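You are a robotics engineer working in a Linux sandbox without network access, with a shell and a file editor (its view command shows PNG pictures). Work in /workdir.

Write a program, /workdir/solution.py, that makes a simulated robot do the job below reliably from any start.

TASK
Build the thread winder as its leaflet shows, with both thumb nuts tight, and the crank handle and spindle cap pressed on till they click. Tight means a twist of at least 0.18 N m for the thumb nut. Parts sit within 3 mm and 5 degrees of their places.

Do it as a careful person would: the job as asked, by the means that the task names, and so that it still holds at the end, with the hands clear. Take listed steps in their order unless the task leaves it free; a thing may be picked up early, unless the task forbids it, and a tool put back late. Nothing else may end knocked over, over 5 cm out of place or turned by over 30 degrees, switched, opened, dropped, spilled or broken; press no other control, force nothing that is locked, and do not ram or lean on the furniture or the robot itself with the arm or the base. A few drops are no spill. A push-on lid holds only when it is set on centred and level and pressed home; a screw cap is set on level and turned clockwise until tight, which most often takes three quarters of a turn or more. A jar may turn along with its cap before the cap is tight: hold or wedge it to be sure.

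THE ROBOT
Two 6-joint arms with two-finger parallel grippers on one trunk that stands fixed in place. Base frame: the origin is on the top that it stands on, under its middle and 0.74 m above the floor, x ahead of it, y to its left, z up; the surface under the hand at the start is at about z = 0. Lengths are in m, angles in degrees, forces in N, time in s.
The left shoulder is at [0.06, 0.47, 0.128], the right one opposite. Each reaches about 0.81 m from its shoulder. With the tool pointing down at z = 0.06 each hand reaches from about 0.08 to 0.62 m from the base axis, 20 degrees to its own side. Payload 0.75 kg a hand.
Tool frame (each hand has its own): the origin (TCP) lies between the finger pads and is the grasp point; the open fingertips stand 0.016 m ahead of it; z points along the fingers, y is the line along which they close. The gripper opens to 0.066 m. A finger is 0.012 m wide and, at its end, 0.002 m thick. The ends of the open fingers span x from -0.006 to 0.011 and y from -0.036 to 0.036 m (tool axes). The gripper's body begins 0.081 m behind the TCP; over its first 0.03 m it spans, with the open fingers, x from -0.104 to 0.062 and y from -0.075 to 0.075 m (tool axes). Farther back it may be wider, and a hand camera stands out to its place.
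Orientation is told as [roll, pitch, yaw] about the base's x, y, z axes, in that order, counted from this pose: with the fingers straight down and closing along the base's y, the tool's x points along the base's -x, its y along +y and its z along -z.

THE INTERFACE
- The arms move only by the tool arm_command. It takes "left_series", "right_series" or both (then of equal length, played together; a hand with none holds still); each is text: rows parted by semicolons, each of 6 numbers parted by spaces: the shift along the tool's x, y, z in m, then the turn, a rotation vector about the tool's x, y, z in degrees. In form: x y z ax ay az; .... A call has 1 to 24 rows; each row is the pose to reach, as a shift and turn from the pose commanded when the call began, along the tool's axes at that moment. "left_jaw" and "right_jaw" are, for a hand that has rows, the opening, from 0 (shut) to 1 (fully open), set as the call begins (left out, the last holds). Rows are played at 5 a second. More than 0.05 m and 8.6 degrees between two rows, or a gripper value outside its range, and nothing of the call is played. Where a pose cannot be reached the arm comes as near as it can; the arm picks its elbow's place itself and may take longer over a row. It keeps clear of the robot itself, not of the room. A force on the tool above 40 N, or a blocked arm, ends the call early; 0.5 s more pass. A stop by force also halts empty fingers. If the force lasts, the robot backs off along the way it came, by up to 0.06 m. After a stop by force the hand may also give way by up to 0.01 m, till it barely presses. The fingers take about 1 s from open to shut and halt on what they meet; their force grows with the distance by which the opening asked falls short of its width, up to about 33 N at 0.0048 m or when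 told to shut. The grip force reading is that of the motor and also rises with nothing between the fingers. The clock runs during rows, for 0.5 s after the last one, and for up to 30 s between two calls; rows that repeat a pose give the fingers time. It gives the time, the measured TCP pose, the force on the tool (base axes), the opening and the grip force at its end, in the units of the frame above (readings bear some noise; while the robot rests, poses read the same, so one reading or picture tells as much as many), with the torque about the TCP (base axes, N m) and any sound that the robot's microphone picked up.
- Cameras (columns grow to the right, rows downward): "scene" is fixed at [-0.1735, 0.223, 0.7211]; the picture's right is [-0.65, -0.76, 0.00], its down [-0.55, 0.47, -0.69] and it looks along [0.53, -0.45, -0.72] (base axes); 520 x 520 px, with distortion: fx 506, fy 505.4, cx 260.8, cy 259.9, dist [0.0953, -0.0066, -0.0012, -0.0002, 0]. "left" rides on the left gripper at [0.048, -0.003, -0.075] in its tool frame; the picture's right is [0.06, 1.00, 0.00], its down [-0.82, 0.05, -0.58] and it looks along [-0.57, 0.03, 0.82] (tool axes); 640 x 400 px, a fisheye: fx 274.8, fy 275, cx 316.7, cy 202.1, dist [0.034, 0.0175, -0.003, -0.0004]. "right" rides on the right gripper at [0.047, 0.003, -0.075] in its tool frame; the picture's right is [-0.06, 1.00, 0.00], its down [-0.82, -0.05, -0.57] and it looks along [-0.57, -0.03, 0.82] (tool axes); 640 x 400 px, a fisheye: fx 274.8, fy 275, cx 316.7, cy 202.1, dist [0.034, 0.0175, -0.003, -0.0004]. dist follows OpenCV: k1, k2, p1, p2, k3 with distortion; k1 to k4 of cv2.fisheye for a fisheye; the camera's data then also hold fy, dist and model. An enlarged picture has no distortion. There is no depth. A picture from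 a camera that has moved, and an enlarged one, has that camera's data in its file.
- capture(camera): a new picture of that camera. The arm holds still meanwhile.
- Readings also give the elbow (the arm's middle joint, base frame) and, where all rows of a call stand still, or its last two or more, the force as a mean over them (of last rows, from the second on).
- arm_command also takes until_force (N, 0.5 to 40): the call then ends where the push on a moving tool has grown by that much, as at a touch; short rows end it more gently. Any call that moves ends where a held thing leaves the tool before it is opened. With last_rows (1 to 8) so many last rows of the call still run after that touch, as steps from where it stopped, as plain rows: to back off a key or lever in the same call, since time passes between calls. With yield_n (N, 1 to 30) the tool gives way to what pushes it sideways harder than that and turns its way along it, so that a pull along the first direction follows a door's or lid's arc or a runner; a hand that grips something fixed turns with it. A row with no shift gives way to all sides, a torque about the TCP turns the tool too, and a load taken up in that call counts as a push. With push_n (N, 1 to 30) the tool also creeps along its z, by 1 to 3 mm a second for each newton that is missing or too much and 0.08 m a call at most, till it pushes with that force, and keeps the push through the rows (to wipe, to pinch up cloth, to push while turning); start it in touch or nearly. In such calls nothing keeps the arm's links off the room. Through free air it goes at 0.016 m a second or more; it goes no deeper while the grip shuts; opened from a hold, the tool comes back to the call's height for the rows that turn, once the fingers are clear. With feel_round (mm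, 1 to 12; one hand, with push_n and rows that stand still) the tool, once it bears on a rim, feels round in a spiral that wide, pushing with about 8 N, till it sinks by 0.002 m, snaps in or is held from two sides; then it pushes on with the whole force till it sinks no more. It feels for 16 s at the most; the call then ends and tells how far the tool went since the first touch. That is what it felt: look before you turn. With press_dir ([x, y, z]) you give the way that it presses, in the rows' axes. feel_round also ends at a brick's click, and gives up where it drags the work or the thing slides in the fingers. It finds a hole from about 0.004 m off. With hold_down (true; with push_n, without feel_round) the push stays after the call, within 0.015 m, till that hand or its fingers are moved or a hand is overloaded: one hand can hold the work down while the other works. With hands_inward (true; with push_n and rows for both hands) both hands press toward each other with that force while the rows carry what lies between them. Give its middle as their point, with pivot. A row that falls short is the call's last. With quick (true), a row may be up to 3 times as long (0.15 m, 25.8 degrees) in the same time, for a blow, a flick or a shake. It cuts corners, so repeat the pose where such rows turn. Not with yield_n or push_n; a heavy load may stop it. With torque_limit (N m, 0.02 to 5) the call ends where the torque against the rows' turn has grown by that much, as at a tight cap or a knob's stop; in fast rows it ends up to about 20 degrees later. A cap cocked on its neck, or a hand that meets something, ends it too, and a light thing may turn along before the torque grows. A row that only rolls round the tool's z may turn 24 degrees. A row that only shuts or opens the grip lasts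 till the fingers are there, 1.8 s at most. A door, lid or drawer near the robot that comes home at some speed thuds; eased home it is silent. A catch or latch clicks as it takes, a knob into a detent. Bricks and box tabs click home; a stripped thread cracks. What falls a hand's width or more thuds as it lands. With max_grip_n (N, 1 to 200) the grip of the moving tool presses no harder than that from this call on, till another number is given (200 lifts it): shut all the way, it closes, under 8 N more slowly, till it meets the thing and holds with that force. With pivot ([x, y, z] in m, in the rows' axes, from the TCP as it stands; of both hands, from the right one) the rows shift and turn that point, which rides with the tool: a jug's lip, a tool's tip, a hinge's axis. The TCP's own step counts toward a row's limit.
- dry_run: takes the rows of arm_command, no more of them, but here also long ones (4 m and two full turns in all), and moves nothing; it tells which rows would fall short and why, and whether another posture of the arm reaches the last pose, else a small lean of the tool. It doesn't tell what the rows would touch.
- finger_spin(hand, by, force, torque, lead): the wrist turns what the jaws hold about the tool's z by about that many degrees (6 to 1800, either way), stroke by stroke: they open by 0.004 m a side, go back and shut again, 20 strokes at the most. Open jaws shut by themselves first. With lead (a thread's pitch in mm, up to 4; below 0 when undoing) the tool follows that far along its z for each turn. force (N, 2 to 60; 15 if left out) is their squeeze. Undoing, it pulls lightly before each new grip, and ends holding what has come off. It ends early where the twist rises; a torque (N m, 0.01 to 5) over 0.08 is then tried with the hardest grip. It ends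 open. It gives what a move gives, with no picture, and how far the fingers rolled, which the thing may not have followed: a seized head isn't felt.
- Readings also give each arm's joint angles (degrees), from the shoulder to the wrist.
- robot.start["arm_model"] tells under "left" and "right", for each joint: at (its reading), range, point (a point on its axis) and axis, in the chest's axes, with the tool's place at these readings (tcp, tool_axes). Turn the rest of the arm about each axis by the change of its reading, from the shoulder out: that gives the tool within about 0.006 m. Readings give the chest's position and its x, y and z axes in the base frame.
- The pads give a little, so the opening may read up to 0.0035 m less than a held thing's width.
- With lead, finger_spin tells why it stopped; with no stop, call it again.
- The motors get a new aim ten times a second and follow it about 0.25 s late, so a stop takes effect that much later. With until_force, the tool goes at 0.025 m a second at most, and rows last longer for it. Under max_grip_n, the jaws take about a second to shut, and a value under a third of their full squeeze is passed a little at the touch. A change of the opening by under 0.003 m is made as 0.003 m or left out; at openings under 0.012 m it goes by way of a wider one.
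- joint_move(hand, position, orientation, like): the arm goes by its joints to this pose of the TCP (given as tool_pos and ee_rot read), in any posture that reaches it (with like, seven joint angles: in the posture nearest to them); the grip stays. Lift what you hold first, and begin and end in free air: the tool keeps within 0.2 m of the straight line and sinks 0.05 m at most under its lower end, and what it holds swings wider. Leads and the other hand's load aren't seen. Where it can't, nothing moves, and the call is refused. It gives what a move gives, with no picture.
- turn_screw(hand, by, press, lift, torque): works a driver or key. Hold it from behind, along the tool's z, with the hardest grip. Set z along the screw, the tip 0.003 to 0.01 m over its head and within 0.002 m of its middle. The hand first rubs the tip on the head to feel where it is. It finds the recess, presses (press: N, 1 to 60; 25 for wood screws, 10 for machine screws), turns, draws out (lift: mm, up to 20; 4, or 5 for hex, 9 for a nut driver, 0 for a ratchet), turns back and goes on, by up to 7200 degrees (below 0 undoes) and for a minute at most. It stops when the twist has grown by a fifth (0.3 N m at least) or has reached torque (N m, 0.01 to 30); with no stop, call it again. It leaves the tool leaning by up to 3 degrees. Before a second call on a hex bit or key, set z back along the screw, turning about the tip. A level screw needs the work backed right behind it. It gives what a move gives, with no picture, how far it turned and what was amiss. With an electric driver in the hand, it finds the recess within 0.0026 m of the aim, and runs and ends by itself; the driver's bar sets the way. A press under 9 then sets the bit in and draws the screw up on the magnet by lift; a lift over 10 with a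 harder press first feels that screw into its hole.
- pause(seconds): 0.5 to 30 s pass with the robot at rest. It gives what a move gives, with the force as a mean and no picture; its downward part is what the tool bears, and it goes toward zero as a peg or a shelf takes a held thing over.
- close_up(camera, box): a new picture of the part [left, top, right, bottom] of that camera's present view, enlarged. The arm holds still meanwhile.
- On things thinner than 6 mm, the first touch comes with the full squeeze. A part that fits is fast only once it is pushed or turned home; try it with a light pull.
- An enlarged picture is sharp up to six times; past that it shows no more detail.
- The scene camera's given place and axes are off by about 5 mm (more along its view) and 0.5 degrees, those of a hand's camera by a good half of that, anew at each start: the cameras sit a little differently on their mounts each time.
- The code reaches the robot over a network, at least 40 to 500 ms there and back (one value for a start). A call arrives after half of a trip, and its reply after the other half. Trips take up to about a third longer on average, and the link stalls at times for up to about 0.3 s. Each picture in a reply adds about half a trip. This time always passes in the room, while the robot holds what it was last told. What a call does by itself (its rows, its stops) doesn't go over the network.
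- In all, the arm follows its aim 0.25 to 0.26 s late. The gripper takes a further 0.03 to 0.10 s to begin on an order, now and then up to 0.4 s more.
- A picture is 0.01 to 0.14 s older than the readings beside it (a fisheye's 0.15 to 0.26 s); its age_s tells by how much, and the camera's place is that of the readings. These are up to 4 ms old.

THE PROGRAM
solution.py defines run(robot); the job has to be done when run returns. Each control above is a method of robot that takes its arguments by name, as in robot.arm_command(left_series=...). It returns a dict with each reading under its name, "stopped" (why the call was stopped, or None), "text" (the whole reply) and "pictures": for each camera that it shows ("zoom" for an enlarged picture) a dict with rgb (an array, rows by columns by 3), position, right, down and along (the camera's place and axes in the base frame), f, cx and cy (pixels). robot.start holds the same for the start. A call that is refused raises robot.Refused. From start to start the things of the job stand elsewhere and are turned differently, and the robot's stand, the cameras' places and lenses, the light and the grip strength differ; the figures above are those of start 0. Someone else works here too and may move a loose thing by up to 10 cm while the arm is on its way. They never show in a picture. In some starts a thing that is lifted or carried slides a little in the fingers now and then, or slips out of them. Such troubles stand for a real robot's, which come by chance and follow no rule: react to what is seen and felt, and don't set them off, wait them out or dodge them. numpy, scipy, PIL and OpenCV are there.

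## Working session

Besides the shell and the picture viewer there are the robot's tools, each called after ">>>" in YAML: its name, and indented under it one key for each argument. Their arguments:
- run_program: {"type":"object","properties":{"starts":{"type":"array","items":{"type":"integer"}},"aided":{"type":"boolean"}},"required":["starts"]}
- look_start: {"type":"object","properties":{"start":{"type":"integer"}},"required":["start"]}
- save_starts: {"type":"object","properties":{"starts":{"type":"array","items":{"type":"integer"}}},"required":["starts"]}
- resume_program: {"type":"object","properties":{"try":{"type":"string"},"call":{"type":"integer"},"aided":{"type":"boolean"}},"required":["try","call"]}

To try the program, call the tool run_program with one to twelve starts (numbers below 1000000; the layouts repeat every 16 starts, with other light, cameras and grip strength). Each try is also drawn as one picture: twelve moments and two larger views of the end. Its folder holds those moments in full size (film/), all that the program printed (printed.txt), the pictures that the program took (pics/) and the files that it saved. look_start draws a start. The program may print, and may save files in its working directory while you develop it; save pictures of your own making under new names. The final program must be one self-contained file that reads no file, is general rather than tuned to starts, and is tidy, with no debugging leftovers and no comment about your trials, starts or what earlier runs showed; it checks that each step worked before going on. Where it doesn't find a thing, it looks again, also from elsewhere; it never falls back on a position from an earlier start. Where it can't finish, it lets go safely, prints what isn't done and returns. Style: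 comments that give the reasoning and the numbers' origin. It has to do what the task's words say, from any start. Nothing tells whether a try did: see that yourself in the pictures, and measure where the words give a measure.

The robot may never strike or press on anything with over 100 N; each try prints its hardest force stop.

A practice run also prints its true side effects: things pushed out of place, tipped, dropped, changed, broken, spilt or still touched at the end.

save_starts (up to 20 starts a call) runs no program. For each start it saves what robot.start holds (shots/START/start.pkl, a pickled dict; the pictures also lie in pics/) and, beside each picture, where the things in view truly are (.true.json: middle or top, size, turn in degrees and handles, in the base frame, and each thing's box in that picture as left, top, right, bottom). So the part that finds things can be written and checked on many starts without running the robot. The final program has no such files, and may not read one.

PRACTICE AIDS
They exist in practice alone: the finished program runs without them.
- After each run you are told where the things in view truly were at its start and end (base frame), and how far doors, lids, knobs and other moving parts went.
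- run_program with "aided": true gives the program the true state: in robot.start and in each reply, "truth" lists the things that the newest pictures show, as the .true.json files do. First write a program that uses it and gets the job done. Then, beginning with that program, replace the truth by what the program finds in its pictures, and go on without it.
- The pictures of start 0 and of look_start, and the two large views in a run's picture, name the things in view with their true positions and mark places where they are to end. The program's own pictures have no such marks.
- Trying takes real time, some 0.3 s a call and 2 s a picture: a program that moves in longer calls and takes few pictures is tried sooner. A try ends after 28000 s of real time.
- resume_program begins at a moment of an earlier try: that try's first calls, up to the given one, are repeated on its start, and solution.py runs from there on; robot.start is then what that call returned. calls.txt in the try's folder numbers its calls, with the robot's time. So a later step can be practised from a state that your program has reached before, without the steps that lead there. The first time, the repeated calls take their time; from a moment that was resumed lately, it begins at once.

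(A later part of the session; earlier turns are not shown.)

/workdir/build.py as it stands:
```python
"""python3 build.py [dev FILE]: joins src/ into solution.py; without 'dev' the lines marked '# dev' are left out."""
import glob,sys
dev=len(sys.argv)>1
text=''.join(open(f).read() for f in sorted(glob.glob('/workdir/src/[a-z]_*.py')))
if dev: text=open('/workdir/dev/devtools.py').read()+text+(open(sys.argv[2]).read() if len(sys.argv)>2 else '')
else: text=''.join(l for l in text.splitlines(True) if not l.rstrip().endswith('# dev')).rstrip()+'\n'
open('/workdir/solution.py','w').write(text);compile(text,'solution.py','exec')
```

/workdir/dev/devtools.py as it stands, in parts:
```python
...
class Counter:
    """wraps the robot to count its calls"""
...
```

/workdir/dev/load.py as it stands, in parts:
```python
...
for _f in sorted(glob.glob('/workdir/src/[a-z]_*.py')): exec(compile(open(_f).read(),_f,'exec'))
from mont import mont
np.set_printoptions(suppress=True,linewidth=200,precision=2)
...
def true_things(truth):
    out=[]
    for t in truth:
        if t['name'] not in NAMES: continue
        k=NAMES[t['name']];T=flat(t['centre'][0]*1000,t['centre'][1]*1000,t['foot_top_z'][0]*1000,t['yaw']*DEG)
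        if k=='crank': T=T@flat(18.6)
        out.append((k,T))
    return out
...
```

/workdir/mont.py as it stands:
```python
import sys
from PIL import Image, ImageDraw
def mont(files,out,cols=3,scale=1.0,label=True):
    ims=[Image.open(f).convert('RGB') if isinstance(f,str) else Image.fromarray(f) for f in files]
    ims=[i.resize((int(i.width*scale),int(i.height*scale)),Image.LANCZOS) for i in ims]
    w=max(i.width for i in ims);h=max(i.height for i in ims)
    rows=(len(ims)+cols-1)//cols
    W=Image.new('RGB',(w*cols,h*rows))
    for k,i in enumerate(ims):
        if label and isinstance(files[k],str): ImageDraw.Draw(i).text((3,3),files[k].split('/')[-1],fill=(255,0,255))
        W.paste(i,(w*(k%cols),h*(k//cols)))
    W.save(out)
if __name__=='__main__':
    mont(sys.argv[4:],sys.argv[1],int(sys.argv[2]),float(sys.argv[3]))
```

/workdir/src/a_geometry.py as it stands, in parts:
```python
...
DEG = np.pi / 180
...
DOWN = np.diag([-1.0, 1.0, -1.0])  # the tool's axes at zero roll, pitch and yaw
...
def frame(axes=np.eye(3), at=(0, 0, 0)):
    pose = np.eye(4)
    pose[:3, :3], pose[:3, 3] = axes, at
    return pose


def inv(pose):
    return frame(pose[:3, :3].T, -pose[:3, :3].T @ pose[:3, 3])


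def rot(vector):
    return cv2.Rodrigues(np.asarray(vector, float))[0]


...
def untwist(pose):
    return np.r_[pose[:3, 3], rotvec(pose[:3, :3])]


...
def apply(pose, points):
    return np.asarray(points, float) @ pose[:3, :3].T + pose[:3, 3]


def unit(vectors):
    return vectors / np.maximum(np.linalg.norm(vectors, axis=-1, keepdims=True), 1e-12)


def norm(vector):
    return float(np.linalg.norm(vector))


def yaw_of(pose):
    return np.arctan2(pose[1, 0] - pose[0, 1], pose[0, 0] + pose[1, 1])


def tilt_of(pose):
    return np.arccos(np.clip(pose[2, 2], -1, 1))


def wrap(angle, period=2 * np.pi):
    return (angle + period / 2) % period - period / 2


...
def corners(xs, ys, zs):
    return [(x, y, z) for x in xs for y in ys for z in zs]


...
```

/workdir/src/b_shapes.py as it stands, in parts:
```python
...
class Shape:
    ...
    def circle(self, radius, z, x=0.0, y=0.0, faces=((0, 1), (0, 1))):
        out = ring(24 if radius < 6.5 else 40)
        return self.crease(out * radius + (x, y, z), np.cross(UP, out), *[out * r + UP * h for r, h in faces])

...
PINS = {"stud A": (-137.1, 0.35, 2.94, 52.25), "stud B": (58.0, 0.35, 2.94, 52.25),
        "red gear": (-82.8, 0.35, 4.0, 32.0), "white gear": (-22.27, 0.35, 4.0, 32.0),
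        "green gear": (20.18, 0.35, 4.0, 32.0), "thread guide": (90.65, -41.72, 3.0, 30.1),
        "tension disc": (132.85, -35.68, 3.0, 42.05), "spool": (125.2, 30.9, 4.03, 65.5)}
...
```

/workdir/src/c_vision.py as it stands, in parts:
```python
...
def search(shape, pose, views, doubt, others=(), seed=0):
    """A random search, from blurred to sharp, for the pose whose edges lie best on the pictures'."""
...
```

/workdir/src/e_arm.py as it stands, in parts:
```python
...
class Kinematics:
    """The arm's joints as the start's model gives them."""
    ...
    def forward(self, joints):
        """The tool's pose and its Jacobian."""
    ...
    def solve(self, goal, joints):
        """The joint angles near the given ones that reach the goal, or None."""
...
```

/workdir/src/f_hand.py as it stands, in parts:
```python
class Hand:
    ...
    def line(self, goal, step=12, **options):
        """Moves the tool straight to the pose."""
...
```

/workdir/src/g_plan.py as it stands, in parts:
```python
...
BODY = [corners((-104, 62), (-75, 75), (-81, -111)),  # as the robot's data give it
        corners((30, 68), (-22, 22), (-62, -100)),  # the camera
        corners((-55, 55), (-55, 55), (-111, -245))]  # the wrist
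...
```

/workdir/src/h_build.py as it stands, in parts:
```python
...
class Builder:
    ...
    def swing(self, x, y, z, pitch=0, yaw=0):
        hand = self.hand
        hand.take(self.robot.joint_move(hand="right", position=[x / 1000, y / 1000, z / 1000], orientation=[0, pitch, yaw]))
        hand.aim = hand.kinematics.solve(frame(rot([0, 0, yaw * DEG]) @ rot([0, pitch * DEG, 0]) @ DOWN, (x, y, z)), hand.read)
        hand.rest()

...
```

```bash
cd /workdir; d=$(ls -d runs/* | tail -1); echo $d; cut -c1-330 $d/log.txt | sed 's/the arm would meet the/BODY/g' | head -50
```

```text
runs/018_start0
dict_keys(['stopped', 'text', 'right hand would fall short', 'truth', 'pictures']) right hand would fall short: row 1 (row 1: BODY robot's body; short by 0.011 m and 0.0 degrees; no clear posture reaches the last pose from here; it does with the tool turned by [0.0, 15.0, 0.0] degrees about the base axes)
0 45  170,30: BODY 0.011 150,0: BODY 0.026 130,0: BODY 0.047 110,0: BODY 0.069 90,0: BODY 0.088 110,-70: BODY 0.048 80,-70: BODY 0.079 110,40: BODY 0.083
0 100  170,30: BODY 0.01  150,0: BODY 0.023 130,0: BODY 0.043 110,0: BODY 0.064 90,0: BODY 0.083 110,-70: BODY 0.043 80,-70: BODY 0.074 110,40: BODY 0.078
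0 180  170,30: BODY 0.011 150,0: BODY 0.025 130,0: BODY 0.046 110,0: BODY 0.067 90,0: BODY 0.086 110,-70: BODY 0.046 80,-70: BODY 0.077 110,40: BODY 0.081
85 45  170,30: BODY 0.011 150,0: BODY 0.026 130,0: BODY 0.047 110,0: BODY 0.069 90,0: BODY 0.088 110,-70: BODY 0.048 80,-70: BODY 0.079 110,40: BODY 0.083
85 100  170,30: BODY 0.01  150,0: BODY 0.024 130,0: BODY 0.043 110,0: BODY 0.064 90,0: BODY 0.083 110,-70: BODY 0.043 80,-70: BODY 0.074 110,40: BODY 0.078
85 180  170,30: BODY 0.011 150,0: BODY 0.025 130,0: BODY 0.046 110,0: BODY 0.067 90,0: BODY 0.086 110,-70: BODY 0.046 80,-70: BODY 0.077 110,40: BODY 0.081
170 45  170,30: BODY 0.011 150,0: BODY 0.026 130,0: BODY 0.047 110,0: BODY 0.069 90,0: BODY 0.088 110,-70: BODY 0.048 80,-70: BODY 0.079 110,40: BODY 0.083
170 100  170,30: BODY 0.01  150,0: BODY 0.023 130,0: BODY 0.043 110,0: BODY 0.064 90,0: BODY 0.083 110,-70: BODY 0.043 80,-70: BODY 0.074 110,40: BODY 0.078
170 180  170,30: BODY 0.011 150,0: BODY 0.025 130,0: BODY 0.046 110,0: BODY 0.067 90,0: BODY 0.086 110,-70: BODY 0.046 80,-70: BODY 0.077 110,40: BODY 0.081
-90 45  170,30: BODY 0.011 150,0: BODY 0.026 130,0: BODY 0.047 110,0: BODY 0.069 90,0: BODY 0.088 110,-70: BODY 0.048 80,-70: BODY 0.079 110,40: BODY 0.083
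-90 100  170,30: BODY 0.01  150,0: BODY 0.024 130,0: BODY 0.043 110,0: BODY 0.064 90,0: BODY 0.083 110,-70: BODY 0.043 80,-70: BODY 0.074 110,40: BODY 0.078
-90 180  170,30: BODY 0.011 150,0: BODY 0.025 130,0: BODY 0.046 110,0: BODY 0.067 90,0: BODY 0.086 110,-70: BODY 0.046 80,-70: BODY 0.077 110,40: BODY 0.081
40 45  170,30: BODY 0.011 150,0: BODY 0.026 130,0: BODY 0.047 110,0: BODY 0.069 90,0: BODY 0.088 110,-70: BODY 0.048 80,-70: BODY 0.079 110,40: BODY 0.083
40 100  170,30: BODY 0.01  150,0: BODY 0.024 130,0: BODY 0.043 110,0: BODY 0.064 90,0: BODY 0.083 110,-70: BODY 0.043 80,-70: BODY 0.074 110,40: BODY 0.078
40 180  170,30: BODY 0.011 150,0: BODY 0.025 130,0: BODY 0.046 110,0: BODY 0.067 90,0: BODY 0.086 110,-70: BODY 0.046 80,-70: BODY 0.077 110,40: BODY 0.081
-45 45  170,30: BODY 0.011 150,0: BODY 0.026 130,0: BODY 0.047 110,0: BODY 0.069 90,0: BODY 0.088 110,-70: BODY 0.048 80,-70: BODY 0.079 110,40: BODY 0.083
-45 100  170,30: BODY 0.01  150,0: BODY 0.023 130,0: BODY 0.043 110,0: BODY 0.064 90,0: BODY 0.083 110,-70: BODY 0.043 80,-70: BODY 0.074 110,40: BODY 0.078
-45 180  170,30: BODY 0.011 150,0: BODY 0.025 130,0: BODY 0.046 110,0: BODY 0.067 90,0: BODY 0.086 110,-70: BODY 0.046 80,-70: BODY 0.077 110,40: BODY 0.081
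right hand would fall short: row 1 (row 1: BODY robot's body; short by 0.081 m and 0.0 degrees; no clear posture reaches the last pose from here; it does with the tool turned by [21.0, 21.0, 0.0] degrees about the base axes)
0 20  220,-470:ok 200,-470:ok 180,-470: BODY 0.031 160,-470: BODY 0.048 170,-540: BODY 0.047 150,-380: BODY 0.052
0 70  220,-470:ok 200,-470:ok 180,-470: BODY 0.009 160,-470: BODY 0.032 170,-540: BODY 0.027 150,-380: BODY 0.034
0 150  220,-470:ok 200,-470:ok 180,-470:ok 160,-470:ok 170,-540:ok 150,-380:ok
90 20  220,-470: BODY 0.028 200,-470: BODY 0.054 180,-470: BODY 0.071 160,-470: BODY 0.087 170,-540: BODY 0.102 150,-380: BODY 0.072
90 70  220,-470:ok 200,-470: BODY 0.022 180,-470: BODY 0.044 160,-470: BODY 0.063 170,-540: BODY 0.077 150,-380: BODY 0.043
90 150  220,-470:ok 200,-470:ok 180,-470:ok 160,-470:ok 170,-540:ok 150,-380:ok
180 20  220,-470:ok 200,-470: BODY 0.029 180,-470: BODY 0.05  160,-470: BODY 0.067 170,-540: BODY 0.056 150,-380: BODY 0.066
180 70  220,-470:ok 200,-470:ok 180,-470: BODY 0.022 160,-470: BODY 0.041 170,-540: joint 6 at its end (1  0.045 150,-380: BODY 0.04 
180 150  220,-470:ok 200,-470:ok 180,-470:ok 160,-470:ok 170,-540: joint 6 at its end (1  0.044 150,-380:ok
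-90 20  220,-470: BODY 0.031 200,-470: BODY 0.052 180,-470: BODY 0.07  160,-470: BODY 0.086 170,-540: BODY 0.1 m 150,-380: BODY 0.076
-90 70  220,-470:ok 200,-470: BODY 0.023 180,-470: BODY 0.044 160,-470: BODY 0.062 170,-540: BODY 0.076 150,-380: BODY 0.046
-90 150  220,-470:ok 200,-470:ok 180,-470:ok 160,-470:ok 170,-540:ok 150,-380:ok
```

```bash
cd /workdir; cat > dev/r2.py <<'E'

def run(robot):
    import re
    robot.joint_move(hand='left',position=[0.2,0.4,0.28],orientation=[0,0,0])
    b=Builder(robot);h=b.hand;rng=np.random.default_rng(0);out=[]
    def probe(Ts):
        P=h.kinematics.forward(h.aim)[0]
        rows=[untwist(inv(P)@T)/np.repeat([1000,DEG],3) for T in Ts]
        return robot.dry_run(right_series='; '.join(' '.join('%.5f'%v for v in s) for s in rows))['text']
    for zone,home,n in (('trunk',(300,-120,130),160),('foot',(330,-420,130),320)):
        b.swing(*home,0,30 if zone=='trunk' else 0)
        for i in range(n):
            yaw=rng.uniform(-100,170) if zone=='trunk' else rng.uniform(-150,170);tilt=rng.choice([0,10,20,30,38])*DEG
            if zone=='trunk': az=rng.uniform(-70,25)*DEG;c=np.zeros(2);r0,r1=290,30;lean=az+rng.normal()*0.6
            else: az=rng.uniform(-30,75)*DEG;c=np.array([60,-470]);r0,r1=270,40;lean=az+rng.normal()*1.0
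            R=rot(tilt*np.array([-np.sin(lean),np.cos(lean),0]))@rot([0,0,yaw*DEG])@DOWN;z=rng.choice([18,25,40,60,90,130])
            u=np.array([np.cos(az),np.sin(az)]);A=frame(R,[*(c+r0*u),z]);B=frame(R,[*(c+r1*u),z])
            t=probe([frame(R,home),A,B]);out.append((zone,A,B,t))
    pickle.dump((robot.start,out),open('probe.pkl','wb'))
E
python3 build.py dev dev/r2.py
```

```text
(no output)
```

>>> run_program:
  starts: [0]
  aided: true

```text
start 0: the program ran to its end; ended at 48 s after 485 calls; force stops 0; side effects: none; picture: runs/019_start0/film.png
truly, at the start (base frame, m): winder base middle [0.246, -0.223, 0.033], turned -101.0 degrees; large red gear middle [0.157, 0.03, 0.026], turned -95.0 degrees; white gear middle [0.327, 0.009, 0.006], turned -65.0 degrees; green spindle gear middle [0.442, 0.055, 0.05], turned -77.0 degrees; bridge plate middle [0.389, -0.218, 0.014], turned -87.0 degrees; spacer sleeve middle [0.363, -0.074, 0.009], turned -73.0 degrees; spacer sleeve middle [0.388, 0.004, 0.009], turned -67.0 degrees; empty yellow core middle [0.266, -0.422, 0.031], turned -99.0 degrees; thread guide middle [0.365, -0.382, 0.036], turned -119.0 degrees; tension disc middle [0.454, -0.262, 0.005], turned -91.0 degrees; tension disc middle [0.375, -0.466, 0.005], turned -123.0 degrees; teal thread spool middle [0.453, -0.486, 0.046], turned -101.0 degrees; thumb nut middle [0.411, -0.051, 0.007], turned 81.0 degrees; thumb nut middle [0.452, -0.197, 0.007], turned 90.0 degrees; crank handle middle [0.218, -0.508, 0.019], turned -63.0 degrees; spindle cap middle [0.197, -0.446, 0.008], turned 109.0 degrees
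truly, at the end (base frame, m): winder base middle [0.246, -0.223, 0.033], turned -101.0 degrees; large red gear middle [0.157, 0.03, 0.026], turned -95.0 degrees; white gear middle [0.327, 0.009, 0.006], turned -65.0 degrees; green spindle gear middle [0.442, 0.055, 0.05], turned -77.0 degrees; bridge plate middle [0.389, -0.218, 0.014], turned -87.0 degrees; spacer sleeve middle [0.363, -0.074, 0.009], turned -73.0 degrees; spacer sleeve middle [0.388, 0.004, 0.009], turned -67.0 degrees; empty yellow core middle [0.266, -0.422, 0.031], turned -99.0 degrees; thread guide middle [0.365, -0.382, 0.036], turned -119.0 degrees; tension disc middle [0.454, -0.262, 0.005], turned -91.0 degrees; tension disc middle [0.375, -0.466, 0.005], turned -123.0 degrees; teal thread spool middle [0.453, -0.486, 0.046], turned -101.0 degrees; thumb nut middle [0.411, -0.051, 0.007], turned 81.0 degrees; thumb nut middle [0.452, -0.197, 0.007], turned 90.0 degrees; crank handle middle [0.218, -0.508, 0.019], turned -63.0 degrees; spindle cap middle [0.197, -0.446, 0.008], turned 109.0 degrees
```

```bash
cd /workdir; d=$(ls -d runs/* | tail -1); echo $d; cp $d/probe.pkl dev/; python3 - <<'E'
exec(open('/workdir/dev/load.py').read())
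import re,collections
st,out=pickle.load(open('dev/probe.pkl','rb'));K=Kinematics(st,'right')
print(collections.Counter((z,re.sub(r'[-\d.]+','#',t[t.find('short:'):t.find('short by')]) if 'row 3 (' not in t[:40] else t[t.find('(row'):t.find('; short by')]) for z,A,B,t in out))
B3={'trunk':[],'foot':[]}
for z,A,B,t in out:
    m=re.search(r"short: row 3 \(row 3: the arm would meet the robot's body; short by ([\d.]+) m",t)
    if m:
        T=B.copy();T[:3,3]+=unit(A[:3,3]-B[:3,3])*float(m[1])*1000;B3[z].append(T)
pickle.dump(B3,open('/tmp/b3.pkl','wb'))
for T in sorted(B3['trunk'],key=lambda T:-T[2,2])[::3]:
    print('tilt %2.0f z %3.0f az %4.0f'%(180-tilt_of(T)/DEG,T[2,3],np.arctan2(T[1,3],T[0,3])/DEG),np.array([np.hypot(*apply(T,(0,0,-d))[:2]) for d in (0,80,120,160,200)]).round(0))
E
```

```text
runs/019_start0
Counter({('foot', "(row 3: the arm would meet the robot's body"): 283, ('trunk', "(row 3: the arm would meet the robot's body"): 128, ('trunk', 'short: row #, # (row #: joint # at its end (# is at the shoulder); '): 16, ('foot', 'short: row #, # (row #: joint # at its end (# is at the shoulder); '): 16, ('foot', "short: row #, # (row #: the arm would meet the robot's body; "): 14, ('trunk', 'short: row #, # (row #: the arm is stretched; '): 12, ('foot', 'short: row #, #, # (row #: joint # at its end (# is at the shoulder); '): 4, ('foot', '(row 3: joint 6 at its end (1 is at the shoulder)'): 3, ('trunk', 'short: row #, # (row #: joint #, # at its end (# is at the shoulder); '): 2, ('trunk', "short: row #, # (row #: the arm would meet the robot's body; "): 1, ('trunk', '(row 3: joint 6 at its end (1 is at the shoulder)'): 1})
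tilt 38 z  25 az  -57 [121. 170. 195. 219. 244.]
tilt 38 z  25 az  -61 [171. 219. 243. 267. 291.]
tilt 38 z  90 az  -69 [271. 315. 338. 361. 384.]
tilt 38 z  18 az  -27 [ 58. 107. 131. 156. 180.]
tilt 38 z  40 az  -42 [ 83. 132. 156. 181. 205.]
tilt 38 z  60 az  -12 [ 71. 120. 145. 169. 194.]
tilt 38 z  18 az  -19 [ 85. 133. 158. 182. 207.]
tilt 38 z  90 az  -44 [109. 156. 179. 203. 228.]
tilt 30 z  60 az  -62 [122. 160. 180. 200. 219.]
tilt 30 z 130 az  -12 [ 84. 120. 138. 157. 177.]
tilt 30 z  60 az  -52 [ 98. 137. 157. 177. 197.]
tilt 30 z  90 az  -61 [202. 239. 258. 277. 296.]
tilt 30 z  40 az  -19 [ 92. 126. 145. 163. 182.]
tilt 30 z  25 az  -48 [156. 191. 209. 228. 246.]
tilt 20 z  40 az  -20 [108. 134. 147. 160. 173.]
tilt 20 z 130 az  -23 [101. 127. 140. 154. 167.]
tilt 20 z  25 az  -56 [152. 160. 165. 172. 179.]
tilt 20 z  60 az  -28 [134. 155. 166. 177. 189.]
tilt 20 z 130 az  -34 [116. 143. 156. 170. 183.]
tilt 20 z  90 az   -9 [102. 128. 141. 154. 167.]
tilt 20 z  60 az  -56 [154. 181. 195. 209. 222.]
tilt 20 z  25 az  -30 [105. 132. 146. 160. 173.]
tilt 10 z  18 az  -63 [248. 260. 266. 272. 279.]
tilt 10 z  25 az  -14 [134. 147. 153. 159. 166.]
tilt 10 z  90 az   -2 [138. 151. 158. 164. 171.]
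tilt 10 z  18 az   10 [156. 169. 175. 182. 188.]
tilt 10 z  60 az  -44 [173. 185. 191. 198. 204.]
tilt 10 z 130 az   -5 [137. 149. 155. 161. 167.]
tilt 10 z  40 az   15 [149. 161. 168. 174. 180.]
tilt 10 z  60 az  -25 [136. 150. 157. 164. 171.]
tilt 10 z 130 az  -61 [211. 225. 232. 239. 246.]
tilt 10 z  18 az   -2 [146. 157. 163. 169. 175.]
tilt 10 z  90 az  -22 [133. 146. 153. 160. 167.]
tilt 10 z  18 az  -34 [170. 179. 183. 188. 193.]
tilt  0 z  40 az    2 [172. 172. 172. 172. 172.]
tilt  0 z  60 az  -49 [207. 207. 207. 207. 207.]
tilt  0 z  60 az  -52 [213. 213. 213. 213. 213.]
tilt  0 z  18 az  -38 [184. 184. 184. 184. 184.]
tilt  0 z  25 az  -44 [196. 196. 196. 196. 196.]
tilt  0 z  40 az  -30 [174. 174. 174. 174. 174.]
tilt  0 z 130 az  -10 [167. 167. 167. 167. 167.]
tilt  0 z  90 az  -49 [206. 206. 206. 206. 206.]
tilt  0 z  60 az  -59 [239. 239. 239. 239. 239.]
```

```bash
cd /workdir; python3 - <<'E'
exec(open('/workdir/dev/load.py').read())
B3=pickle.load(open('/tmp/b3.pkl','rb'))
ims=[]
for d in (0,95,200):
    img=np.full((900,500,3),255,np.uint8)
    def px(p): return (int(p[0]*1.3+60),int(-p[1]*1.3+100))
    for x in range(0,350,50): cv2.line(img,px((x,100)),px((x,-620)),(220,220,220));cv2.putText(img,str(x),px((x,60)),0,0.4,(0,0,0))
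    for y in range(-600,100,50): cv2.line(img,px((-50,y)),px((350,y)),(220,220,220));cv2.putText(img,str(y),px((-45,y)),0,0.4,(0,0,0))
    for z in B3:
        for T in B3[z]:
            t=round(180-tilt_of(T)/DEG);c={0:(0,0,0),10:(0,0,255),20:(0,160,0),30:(255,140,0),38:(255,0,0)}[t]
            cv2.circle(img,px(apply(T,(0,0,-d))),2 if T[2,3]<45 else 4,c,-1 if T[2,3]<80 else 1)
    ims.append(img)
mont(ims,'/tmp/a.png',3,1)
E
```

```text
(no output)
```

View /tmp/a.png

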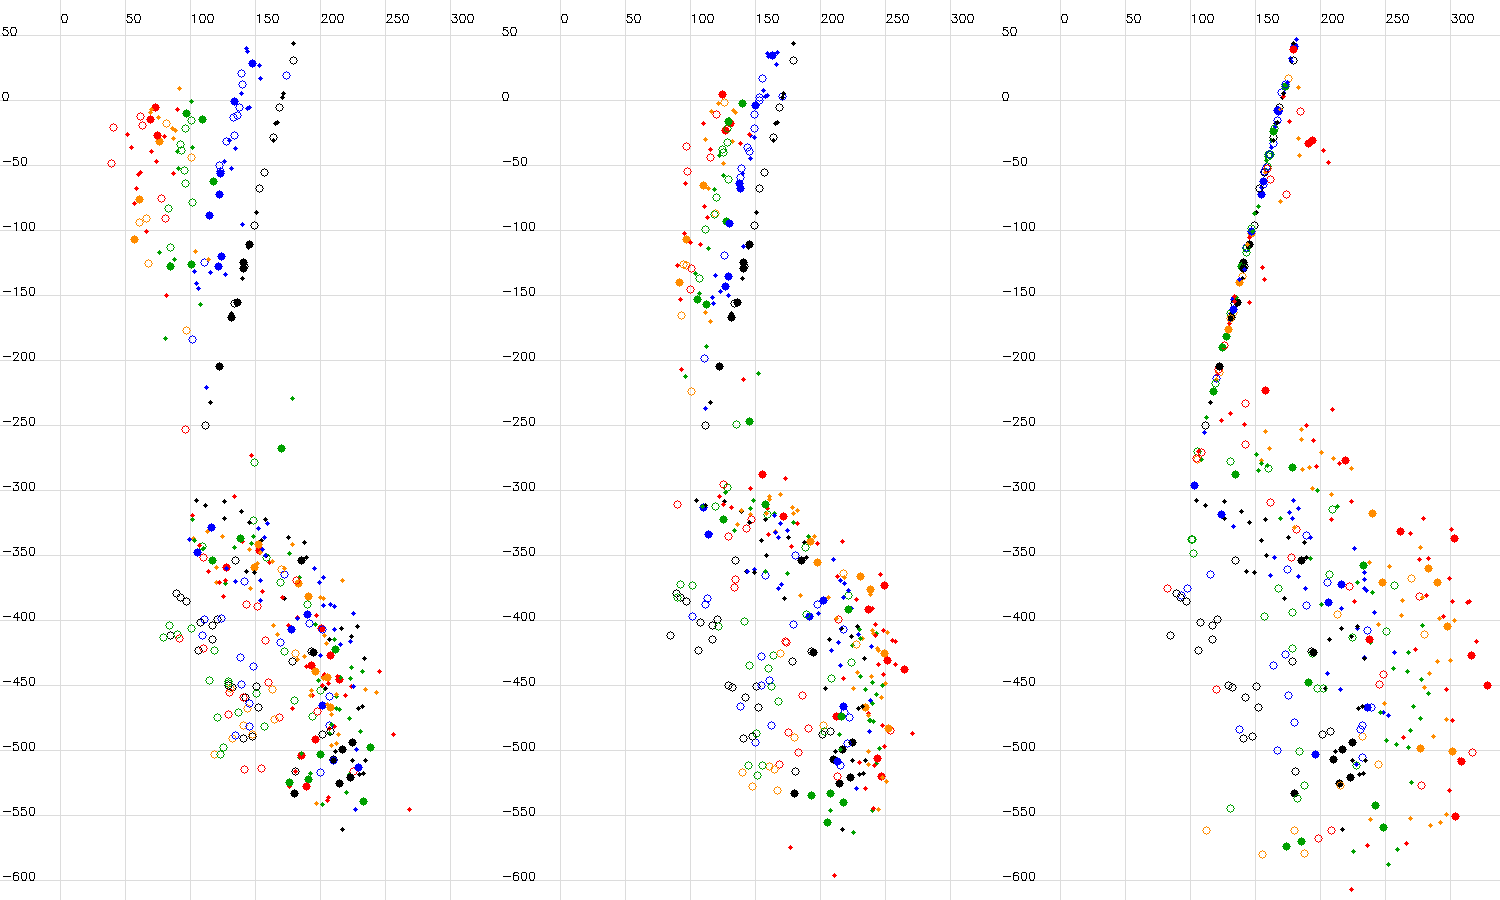

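```bash
cd /workdir; sed -i "s#^from mont import mont#from mont import mont\ndef log(*a): print(*a)\ndef snap(*a): pass#" dev/load.py; python3 - <<'E'
exec(open('/workdir/dev/load.py').read())
B3=pickle.load(open('/tmp/b3.pkl','rb'));st,out=pickle.load(open('dev/probe.pkl','rb'));K=Kinematics(st,'right')
rows=[]
for z in B3:
    for T in B3[z]:
        dx,dy,_=apply(T,(0,0,-200))-K.points[0];b=np.arctan2(dy,dx)
        q=K.solve(T,np.array([b,0.5,1.5,0,1.2,wrap(b-yaw_of(T@frame(DOWN)))]))
        if q is None: continue
        rows.append((T,q/DEG))
print('q0 of the line',np.percentile([q[0] for T,q in rows if q[0]>75],[0,10,50,90,100]))
rest=[(T,q) for T,q in rows if q[0]<75.5]
mast=[(T,q) for T,q in rest if T[1,3]>-200];foot=[(T,q) for T,q in rest if T[1,3]<=-200]
def dist(T,pts,solid): 
    p=apply(inv(T),pts);lo=np.min(solid,0);hi=np.max(solid,0);return np.linalg.norm(np.maximum(np.maximum(lo-p,p-hi),0),axis=1)
for T,q in mast: 
    pts=np.c_[np.zeros((40,2)),np.arange(40)*10];print('mast',T[:3,3].round(0),q.round(0),[round(dist(T,pts,np.array(b)).min()) for b in BODY])
print()
for T,q in sorted(foot,key=lambda f:(round(180-tilt_of(f[0])/DEG),round(f[0][2,3]),f[1][5]))[::4]:
    pts=np.c_[np.tile(K.points[0][:2],(17,1)),np.arange(17)*10];print('tilt %2.0f z %3.0f r %3.0f'%(180-tilt_of(T)/DEG,T[2,3],np.hypot(*(T[:2,3]-K.points[0][:2]))),q.round(0),[round(dist(T,pts,np.array(b)).min()) for b in BODY])
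pickle.dump(foot,open('/tmp/foot.pkl','wb'))
E
```

```text
q0 of the line [75.59 76.58 76.73 76.88 77.16]
mast [74. -6. 60.] [ 73.  29.  90.  41.  71. -29.] [64, 100, 99]
mast [ 62. -13.  90.] [ 75.  29.  83.  37.  82. 154.] [52, 84, 86]
mast [ 86. -22.  25.] [ 74.  23. 105.  39.  49. 115.] [44, 73, 75]
mast [ 74. -47.  25.] [ 74.  16. 121.  59.  38. -66.] [46, 131, 94]
mast [92.  9. 25.] [ 74.  30.  92.  35.  59. -60.] [47, 119, 79]
mast [ 86. -22.  40.] [ 74.  27.  94.  33.  65. -46.] [52, 121, 84]
mast [ 70. -40.  18.] [ 74.  18. 119.  60.  38. -75.] [30, 127, 86]
mast [ 63. -19.  90.] [ 74.  19. 101.  44.  62. -20.] [56, 92, 90]
mast [ 69. -15.  60.] [73. 28. 91. 40. 72.  9.] [47, 80, 81]
mast [ 80. -28.  18.] [ 72.  32.  93.  40.  70. 119.] [57, 85, 92]
mast [91. -7. 18.] [ 71.  31.  95.  44.  62. -56.] [72, 125, 105]
mast [ 59. -68.  40.] [ 75.  11. 124.  58.  39. -12.] [81, 115, 115]

tilt  0 z  18 r 173 [   1.  -18.  154.   -0.   45. -135.] [50, 182, 95]
tilt  0 z  18 r 139 [ 50. -26. 160.  -0.  47. -16.] [71, 68, 78]
tilt  0 z  18 r 175 [ 42. -18. 153.   0.  44. 130.] [59, 182, 98]
tilt  0 z  25 r 174 [ 19. -20. 153.  -0.  47. -40.] [80, 111, 97]
tilt  0 z  25 r 174 [ 68. -20. 153.   0.  47.  58.] [79, 128, 100]
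tilt  0 z  25 r 179 [ 13. -18. 152.   0.  46. 128.] [67, 184, 102]
tilt  0 z  40 r 177 [-16. -22. 151.   0.  51.  47.] [80, 119, 99]
tilt  0 z  40 r 136 [ 52. -32. 157.   0.  54. 162.] [25, 161, 74]
tilt  0 z  60 r 136 [-28. -35. 155.   0.  61.  12.] [71, 65, 79]
tilt  0 z  60 r 160 [-11. -29. 151.   0.  58. 126.] [54, 164, 85]
tilt  0 z  90 r 141 [ 19. -38. 150.   0.  68.  42.] [48, 82, 75]
tilt  0 z 130 r  93 [ 70. -54. 148.  -0.  85. -86.] [54, 81, 89]
tilt  0 z 130 r  87 [ 49. -55. 149.  -0.  87. -39.] [51, 45, 82]
tilt  0 z 130 r  83 [  7. -56. 149.   0.  87.  37.] [51, 42, 82]
tilt  0 z 130 r  72 [ 16. -59. 150.   0.  90. 153.] [51, 100, 82]
tilt 10 z  18 r 138 [ 36. -21. 156.   9.  51.  -8.] [84, 76, 94]
tilt 10 z  18 r 167 [ -1. -14. 151.   8.  51. 107.] [83, 173, 111]
tilt 10 z  25 r 155 [ 51. -16. 150.  -1.  55. -40.] [76, 105, 98]
tilt 10 z  25 r 172 [ 13. -13. 148.   6.  54.  64.] [100, 150, 123]
tilt 10 z  25 r 125 [ 49. -23. 156.   3.  56. 162.] [32, 162, 85]
tilt 10 z  40 r 138 [ 63. -25. 154.   9.  58. -34.] [73, 74, 81]
tilt 10 z  60 r 175 [ -14.  -34.  155.   -1.   49. -135.] [36, 168, 77]
tilt 10 z  60 r 134 [ 30. -27. 150.  -1.  66. 167.] [41, 170, 96]
tilt 10 z  90 r 148 [ 34. -29. 145.  -6.  72. -29.] [74, 92, 101]
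tilt 10 z  90 r 154 [ 46. -26. 143.  -3.  73. 111.] [89, 157, 121]
tilt 10 z 130 r  89 [ 21. -46. 146.   3.  89. -76.] [66, 80, 101]
tilt 10 z 130 r  86 [ 19. -49. 147.  -6.  89.  63.] [60, 62, 91]
tilt 20 z  18 r 141 [   8.   -9.  148.    1.   61. -149.] [49, 178, 109]
tilt 20 z  18 r 168 [ -7. -10. 150.  20.  55. -74.] [82, 119, 108]
tilt 20 z  18 r 170 [-28.  -6. 145.  11.  59.  47.] [101, 145, 129]
tilt 20 z  25 r 146 [ 62.  -9. 147.  -2.  63. -50.] [82, 119, 112]
tilt 20 z  25 r 157 [ 30. -19. 156.  24.  52. 126.] [35, 177, 85]
tilt 20 z  40 r 149 [ -2. -11. 145.  -2.  67. -59.] [89, 131, 119]
tilt 20 z  40 r 165 [ 27. -14. 148. -17.  61.  91.] [94, 140, 121]
tilt 20 z  60 r 129 [ -22.  -19.  147.   -2.   72. -161.] [55, 174, 112]
tilt 20 z  60 r 144 [-38. -27. 153.  20.  65. -16.] [84, 76, 95]
tilt 20 z  90 r 141 [  18.  -22.  142.   -8.   78. -105.] [85, 157, 121]
tilt 20 z  90 r 134 [ 19. -28. 147. -14.  77.   8.] [87, 75, 108]
tilt 20 z 130 r  73 [   7.  -41.  146.    3.   95. -144.] [76, 109, 106]
tilt 20 z 130 r  60 [ 22. -44. 147.   0.  97. -24.] [73, 54, 103]
tilt 20 z 130 r  75 [ 41. -40. 145.  -1.  95.  46.] [78, 68, 108]
tilt 20 z 130 r  61 [-14. -44. 147.   3.  97. 132.] [73, 100, 103]
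tilt 30 z  18 r 126 [ 64.  -3. 146.  -1.  67. -29.] [93, 98, 118]
tilt 30 z  18 r 151 [ 20.  -8. 151. -26.  60.  47.] [99, 91, 110]
tilt 30 z  18 r 146 [  9.  -0. 142.  -6.  67. 110.] [115, 165, 147]
tilt 30 z  25 r 167 [   7.   -4.  145.   22.   64. -153.] [77, 181, 123]
tilt 30 z  25 r 129 [  5.  -5. 146.   9.  68. -27.] [106, 93, 124]
tilt 30 z  25 r 146 [ 52.  -1. 141.  -1.  70. 120.] [101, 177, 138]
tilt 30 z  40 r 149 [ -22.   -7.  145.   16.   70. -171.] [63, 184, 123]
tilt 30 z  40 r 151 [ 49.  -3. 140.   5.  73. -73.] [112, 148, 145]
tilt 30 z  60 r 140 [  -7.  -12.  144.   14.   75. -176.] [65, 180, 123]
tilt 30 z  60 r 158 [ 26.  -7. 138.  10.  77.  70.] [125, 165, 158]
tilt 30 z  90 r 129 [ 15. -15. 139.   3.  85. -15.] [117, 100, 144]
tilt 30 z 130 r  84 [-37. -37. 146.  15.  96. -95.] [70, 75, 102]
tilt 30 z 130 r  82 [-49. -38. 147.  16.  97.  90.] [66, 104, 97]
tilt 38 z  18 r 161 [  4.   2. 144. -25.  67. -22.] [97, 135, 128]
tilt 38 z  18 r 197 [-40.  -1. 149.  41.  58.  27.] [112, 165, 132]
tilt 38 z  25 r 165 [-30.  -4. 150.  34.  63. -63.] [99, 99, 110]
tilt 38 z  25 r 133 [ 28.   2. 142.  11.  73.  -3.] [123, 108, 147]
tilt 38 z  25 r 110 [ 54.   0. 145.  -0.  73. 169.] [75, 170, 132]
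tilt 38 z  40 r 156 [ 30.   4. 135.  -1.  79. -85.] [146, 178, 181]
tilt 38 z  40 r 121 [ 74.  -3. 144. -11.  76.  11.] [113, 97, 136]
tilt 38 z  40 r 148 [ 28.   0. 140. -15.  76.  92.] [117, 148, 151]
tilt 38 z  60 r 155 [ 29.   1. 134.  -3.  83. -89.] [145, 180, 180]
tilt 38 z  60 r 142 [ 17. -15. 151. -29.  73.  77.] [58, 80, 82]
tilt 38 z  90 r 109 [  45.  -26.  152.  -24.   85. -104.] [28, 132, 71]
tilt 38 z  90 r 128 [ 71.  -8. 137.  -2.  90. -11.] [130, 112, 158]
tilt 38 z 130 r  72 [ 30. -26. 143.  -7. 100. -64.] [96, 96, 127]
tilt 38 z 130 r  82 [-35. -31. 146.  16.  99.  78.] [75, 104, 107]
```

```bash
cd /workdir; python3 - <<'E'
exec(open('/workdir/dev/load.py').read())
foot=pickle.load(open('/tmp/foot.pkl','rb'));S=np.array([60,-470])
def fingerpts(gap):
    P=[]
    for side in (-1,1):
        for back in np.arange(0,63,4):
            for near in (0,1):
                for outer in (0,1):
                    P.append((10.5+0.196*back if near else 0.5-0.363*back,side*(gap/2+(1.64+0.452*back if outer else 0.102*back)),16-back))
        for z in np.arange(-44,-82,-4): P+=corners((-25,31),(side*(gap/2+6),side*(gap/2+32)),(z,))
    return np.array(P)
F=fingerpts(66)
for h in (40,60,80,100,120):
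    d=[]
    for T,q in foot:
        p=apply(T,F);p=p[p[:,2]<h]
        if len(p) and T[2,3]<70: d.append(np.hypot(*(p[:,:2]-S).T).min())
    print(h,np.percentile(d,[2,10,30,50,70,90,98]))
img=np.full((700,1400,3),255,np.uint8)
for T,q in foot:
    p=apply(T,F);r=np.hypot(*(p[:,:2]-S).T);c={18:(0,0,0),25:(0,0,255),40:(0,160,0),60:(255,140,0),90:(255,0,0),130:(200,0,200)}[round(T[2,3])]
    i=np.argmin(r+1e3*(p[:,2]>max(80,T[2,3]-10)));cv2.circle(img,(int(100+3*(p[i,0]-60)),int(500-3*(p[i,1]+470))),3,c,-1)
    cv2.circle(img,(int(700+3*r[i]),int(650-3*p[i,2])),3,c,-1)
for k in range(0,200,20): cv2.putText(img,str(k),(700+3*k,680),0,0.4,(0,0,0));cv2.putText(img,str(k),(670,650-3*k),0,0.4,(0,0,0));cv2.putText(img,str(k),(100+3*k,690),0,0.4,(0,0,0))
cv2.circle(img,(100,500),360,(150,150,150));mont([img],'/tmp/a.png',1,1)
import json
for s in range(16):
    t=json.load(open(f'/workdir/shots/{s}/pics/000_scene.true.json'))['things'];tt=dict(true_things(t));B=tt['base'];st=pickle.load(open(f'shots/{s}/start.pkl','rb'));K=Kinematics(st,'right');sh=K.points[0][:2]
    o=[]
    for n in ('thread guide','tension disc','spool'): o.append(np.hypot(*(apply(B,(*PINS[n][:2],0))[:2]-sh)))
    a=apply(B,(*PINS['stud A'][:2],0))[:2]-sh;c=tt['crank'][:2,3]-sh
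    print(s,sh.round(0),'pins r',np.round(o),'studA az %.0f'%(np.arctan2(a[1],a[0])/DEG),'crank hub r %.0f az %.0f yaw-az %.0f'%(np.hypot(*c),np.arctan2(c[1],c[0])/DEG,wrap(yaw_of(tt['crank'])-np.arctan2(c[1],c[0]))/DEG),'cap r %.0f'%np.hypot(*(tt['cap'][:2,3]-sh)),'core r %.0f'%np.hypot(*(tt['core'][:2,3]-sh)),'guide r %.0f'%np.hypot(*(tt['thread guide'][:2,3]-sh)))
E
```

```text
40 [ 98.93 109.32 118.15 125.53 131.3  159.14 178.37]
60 [ 99.55 108.29 114.16 118.65 122.12 130.68 159.11]
80 [ 97.66 104.78 109.75 112.89 116.89 120.8  129.9 ]
100 [ 96.86 102.37 107.76 110.49 113.18 118.62 128.15]
120 [ 95.94 100.37 105.71 109.18 112.46 117.63 127.84]
0 [  60. -470.] pins r [209. 176. 226.] studA az 61 crank hub r 175 az -18 yaw-az -45 cap r 139 core r 211 guide r 317
1 [  60. -470.] pins r [201. 180. 242.] studA az 67 crank hub r 133 az 61 yaw-az -123 cap r 204 core r 333 guide r 272
2 [  60. -470.] pins r [220. 205. 269.] studA az 66 crank hub r 147 az -20 yaw-az -66 cap r 203 core r 260 guide r 281
3 [  60. -470.] pins r [219. 206. 271.] studA az 68 crank hub r 273 az -11 yaw-az -114 cap r 257 core r 134 guide r 349
4 [  60. -470.] pins r [211. 186. 245.] studA az 60 crank hub r 177 az -9 yaw-az -61 cap r 310 core r 234 guide r 367
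5 [  60. -470.] pins r [198. 170. 226.] studA az 63 crank hub r 122 az -15 yaw-az -102 cap r 242 core r 196 guide r 308
6 [  60. -470.] pins r [221. 197. 257.] studA az 68 crank hub r 128 az 7 yaw-az -108 cap r 206 core r 267 guide r 279
7 [  60. -470.] pins r [213. 199. 265.] studA az 72 crank hub r 171 az 4 yaw-az -80 cap r 237 core r 360 guide r 280
8 [  60. -470.] pins r [231. 224. 291.] studA az 71 crank hub r 163 az -2 yaw-az -50 cap r 335 core r 309 guide r 290
9 [  60. -470.] pins r [222. 197. 255.] studA az 64 crank hub r 179 az -6 yaw-az -73 cap r 223 core r 272 guide r 322
10 [  60. -470.] pins r [236. 221. 285.] studA az 64 crank hub r 131 az -3 yaw-az -120 cap r 201 core r 245 guide r 335
11 [  60. -470.] pins r [177. 150. 209.] studA az 64 crank hub r 145 az -10 yaw-az -93 cap r 154 core r 199 guide r 373
12 [  60. -470.] pins r [219. 195. 254.] studA az 60 crank hub r 144 az 4 yaw-az -115 cap r 260 core r 212 guide r 353
13 [  60. -470.] pins r [218. 213. 280.] studA az 70 crank hub r 145 az -7 yaw-az -81 cap r 322 core r 225 guide r 403
14 [  60. -470.] pins r [197. 160. 204.] studA az 63 crank hub r 122 az -3 yaw-az -92 cap r 227 core r 202 guide r 320
15 [  60. -470.] pins r [200. 160. 194.] studA az 62 crank hub r 155 az -17 yaw-az -59 cap r 271 core r 180 guide r 296
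```

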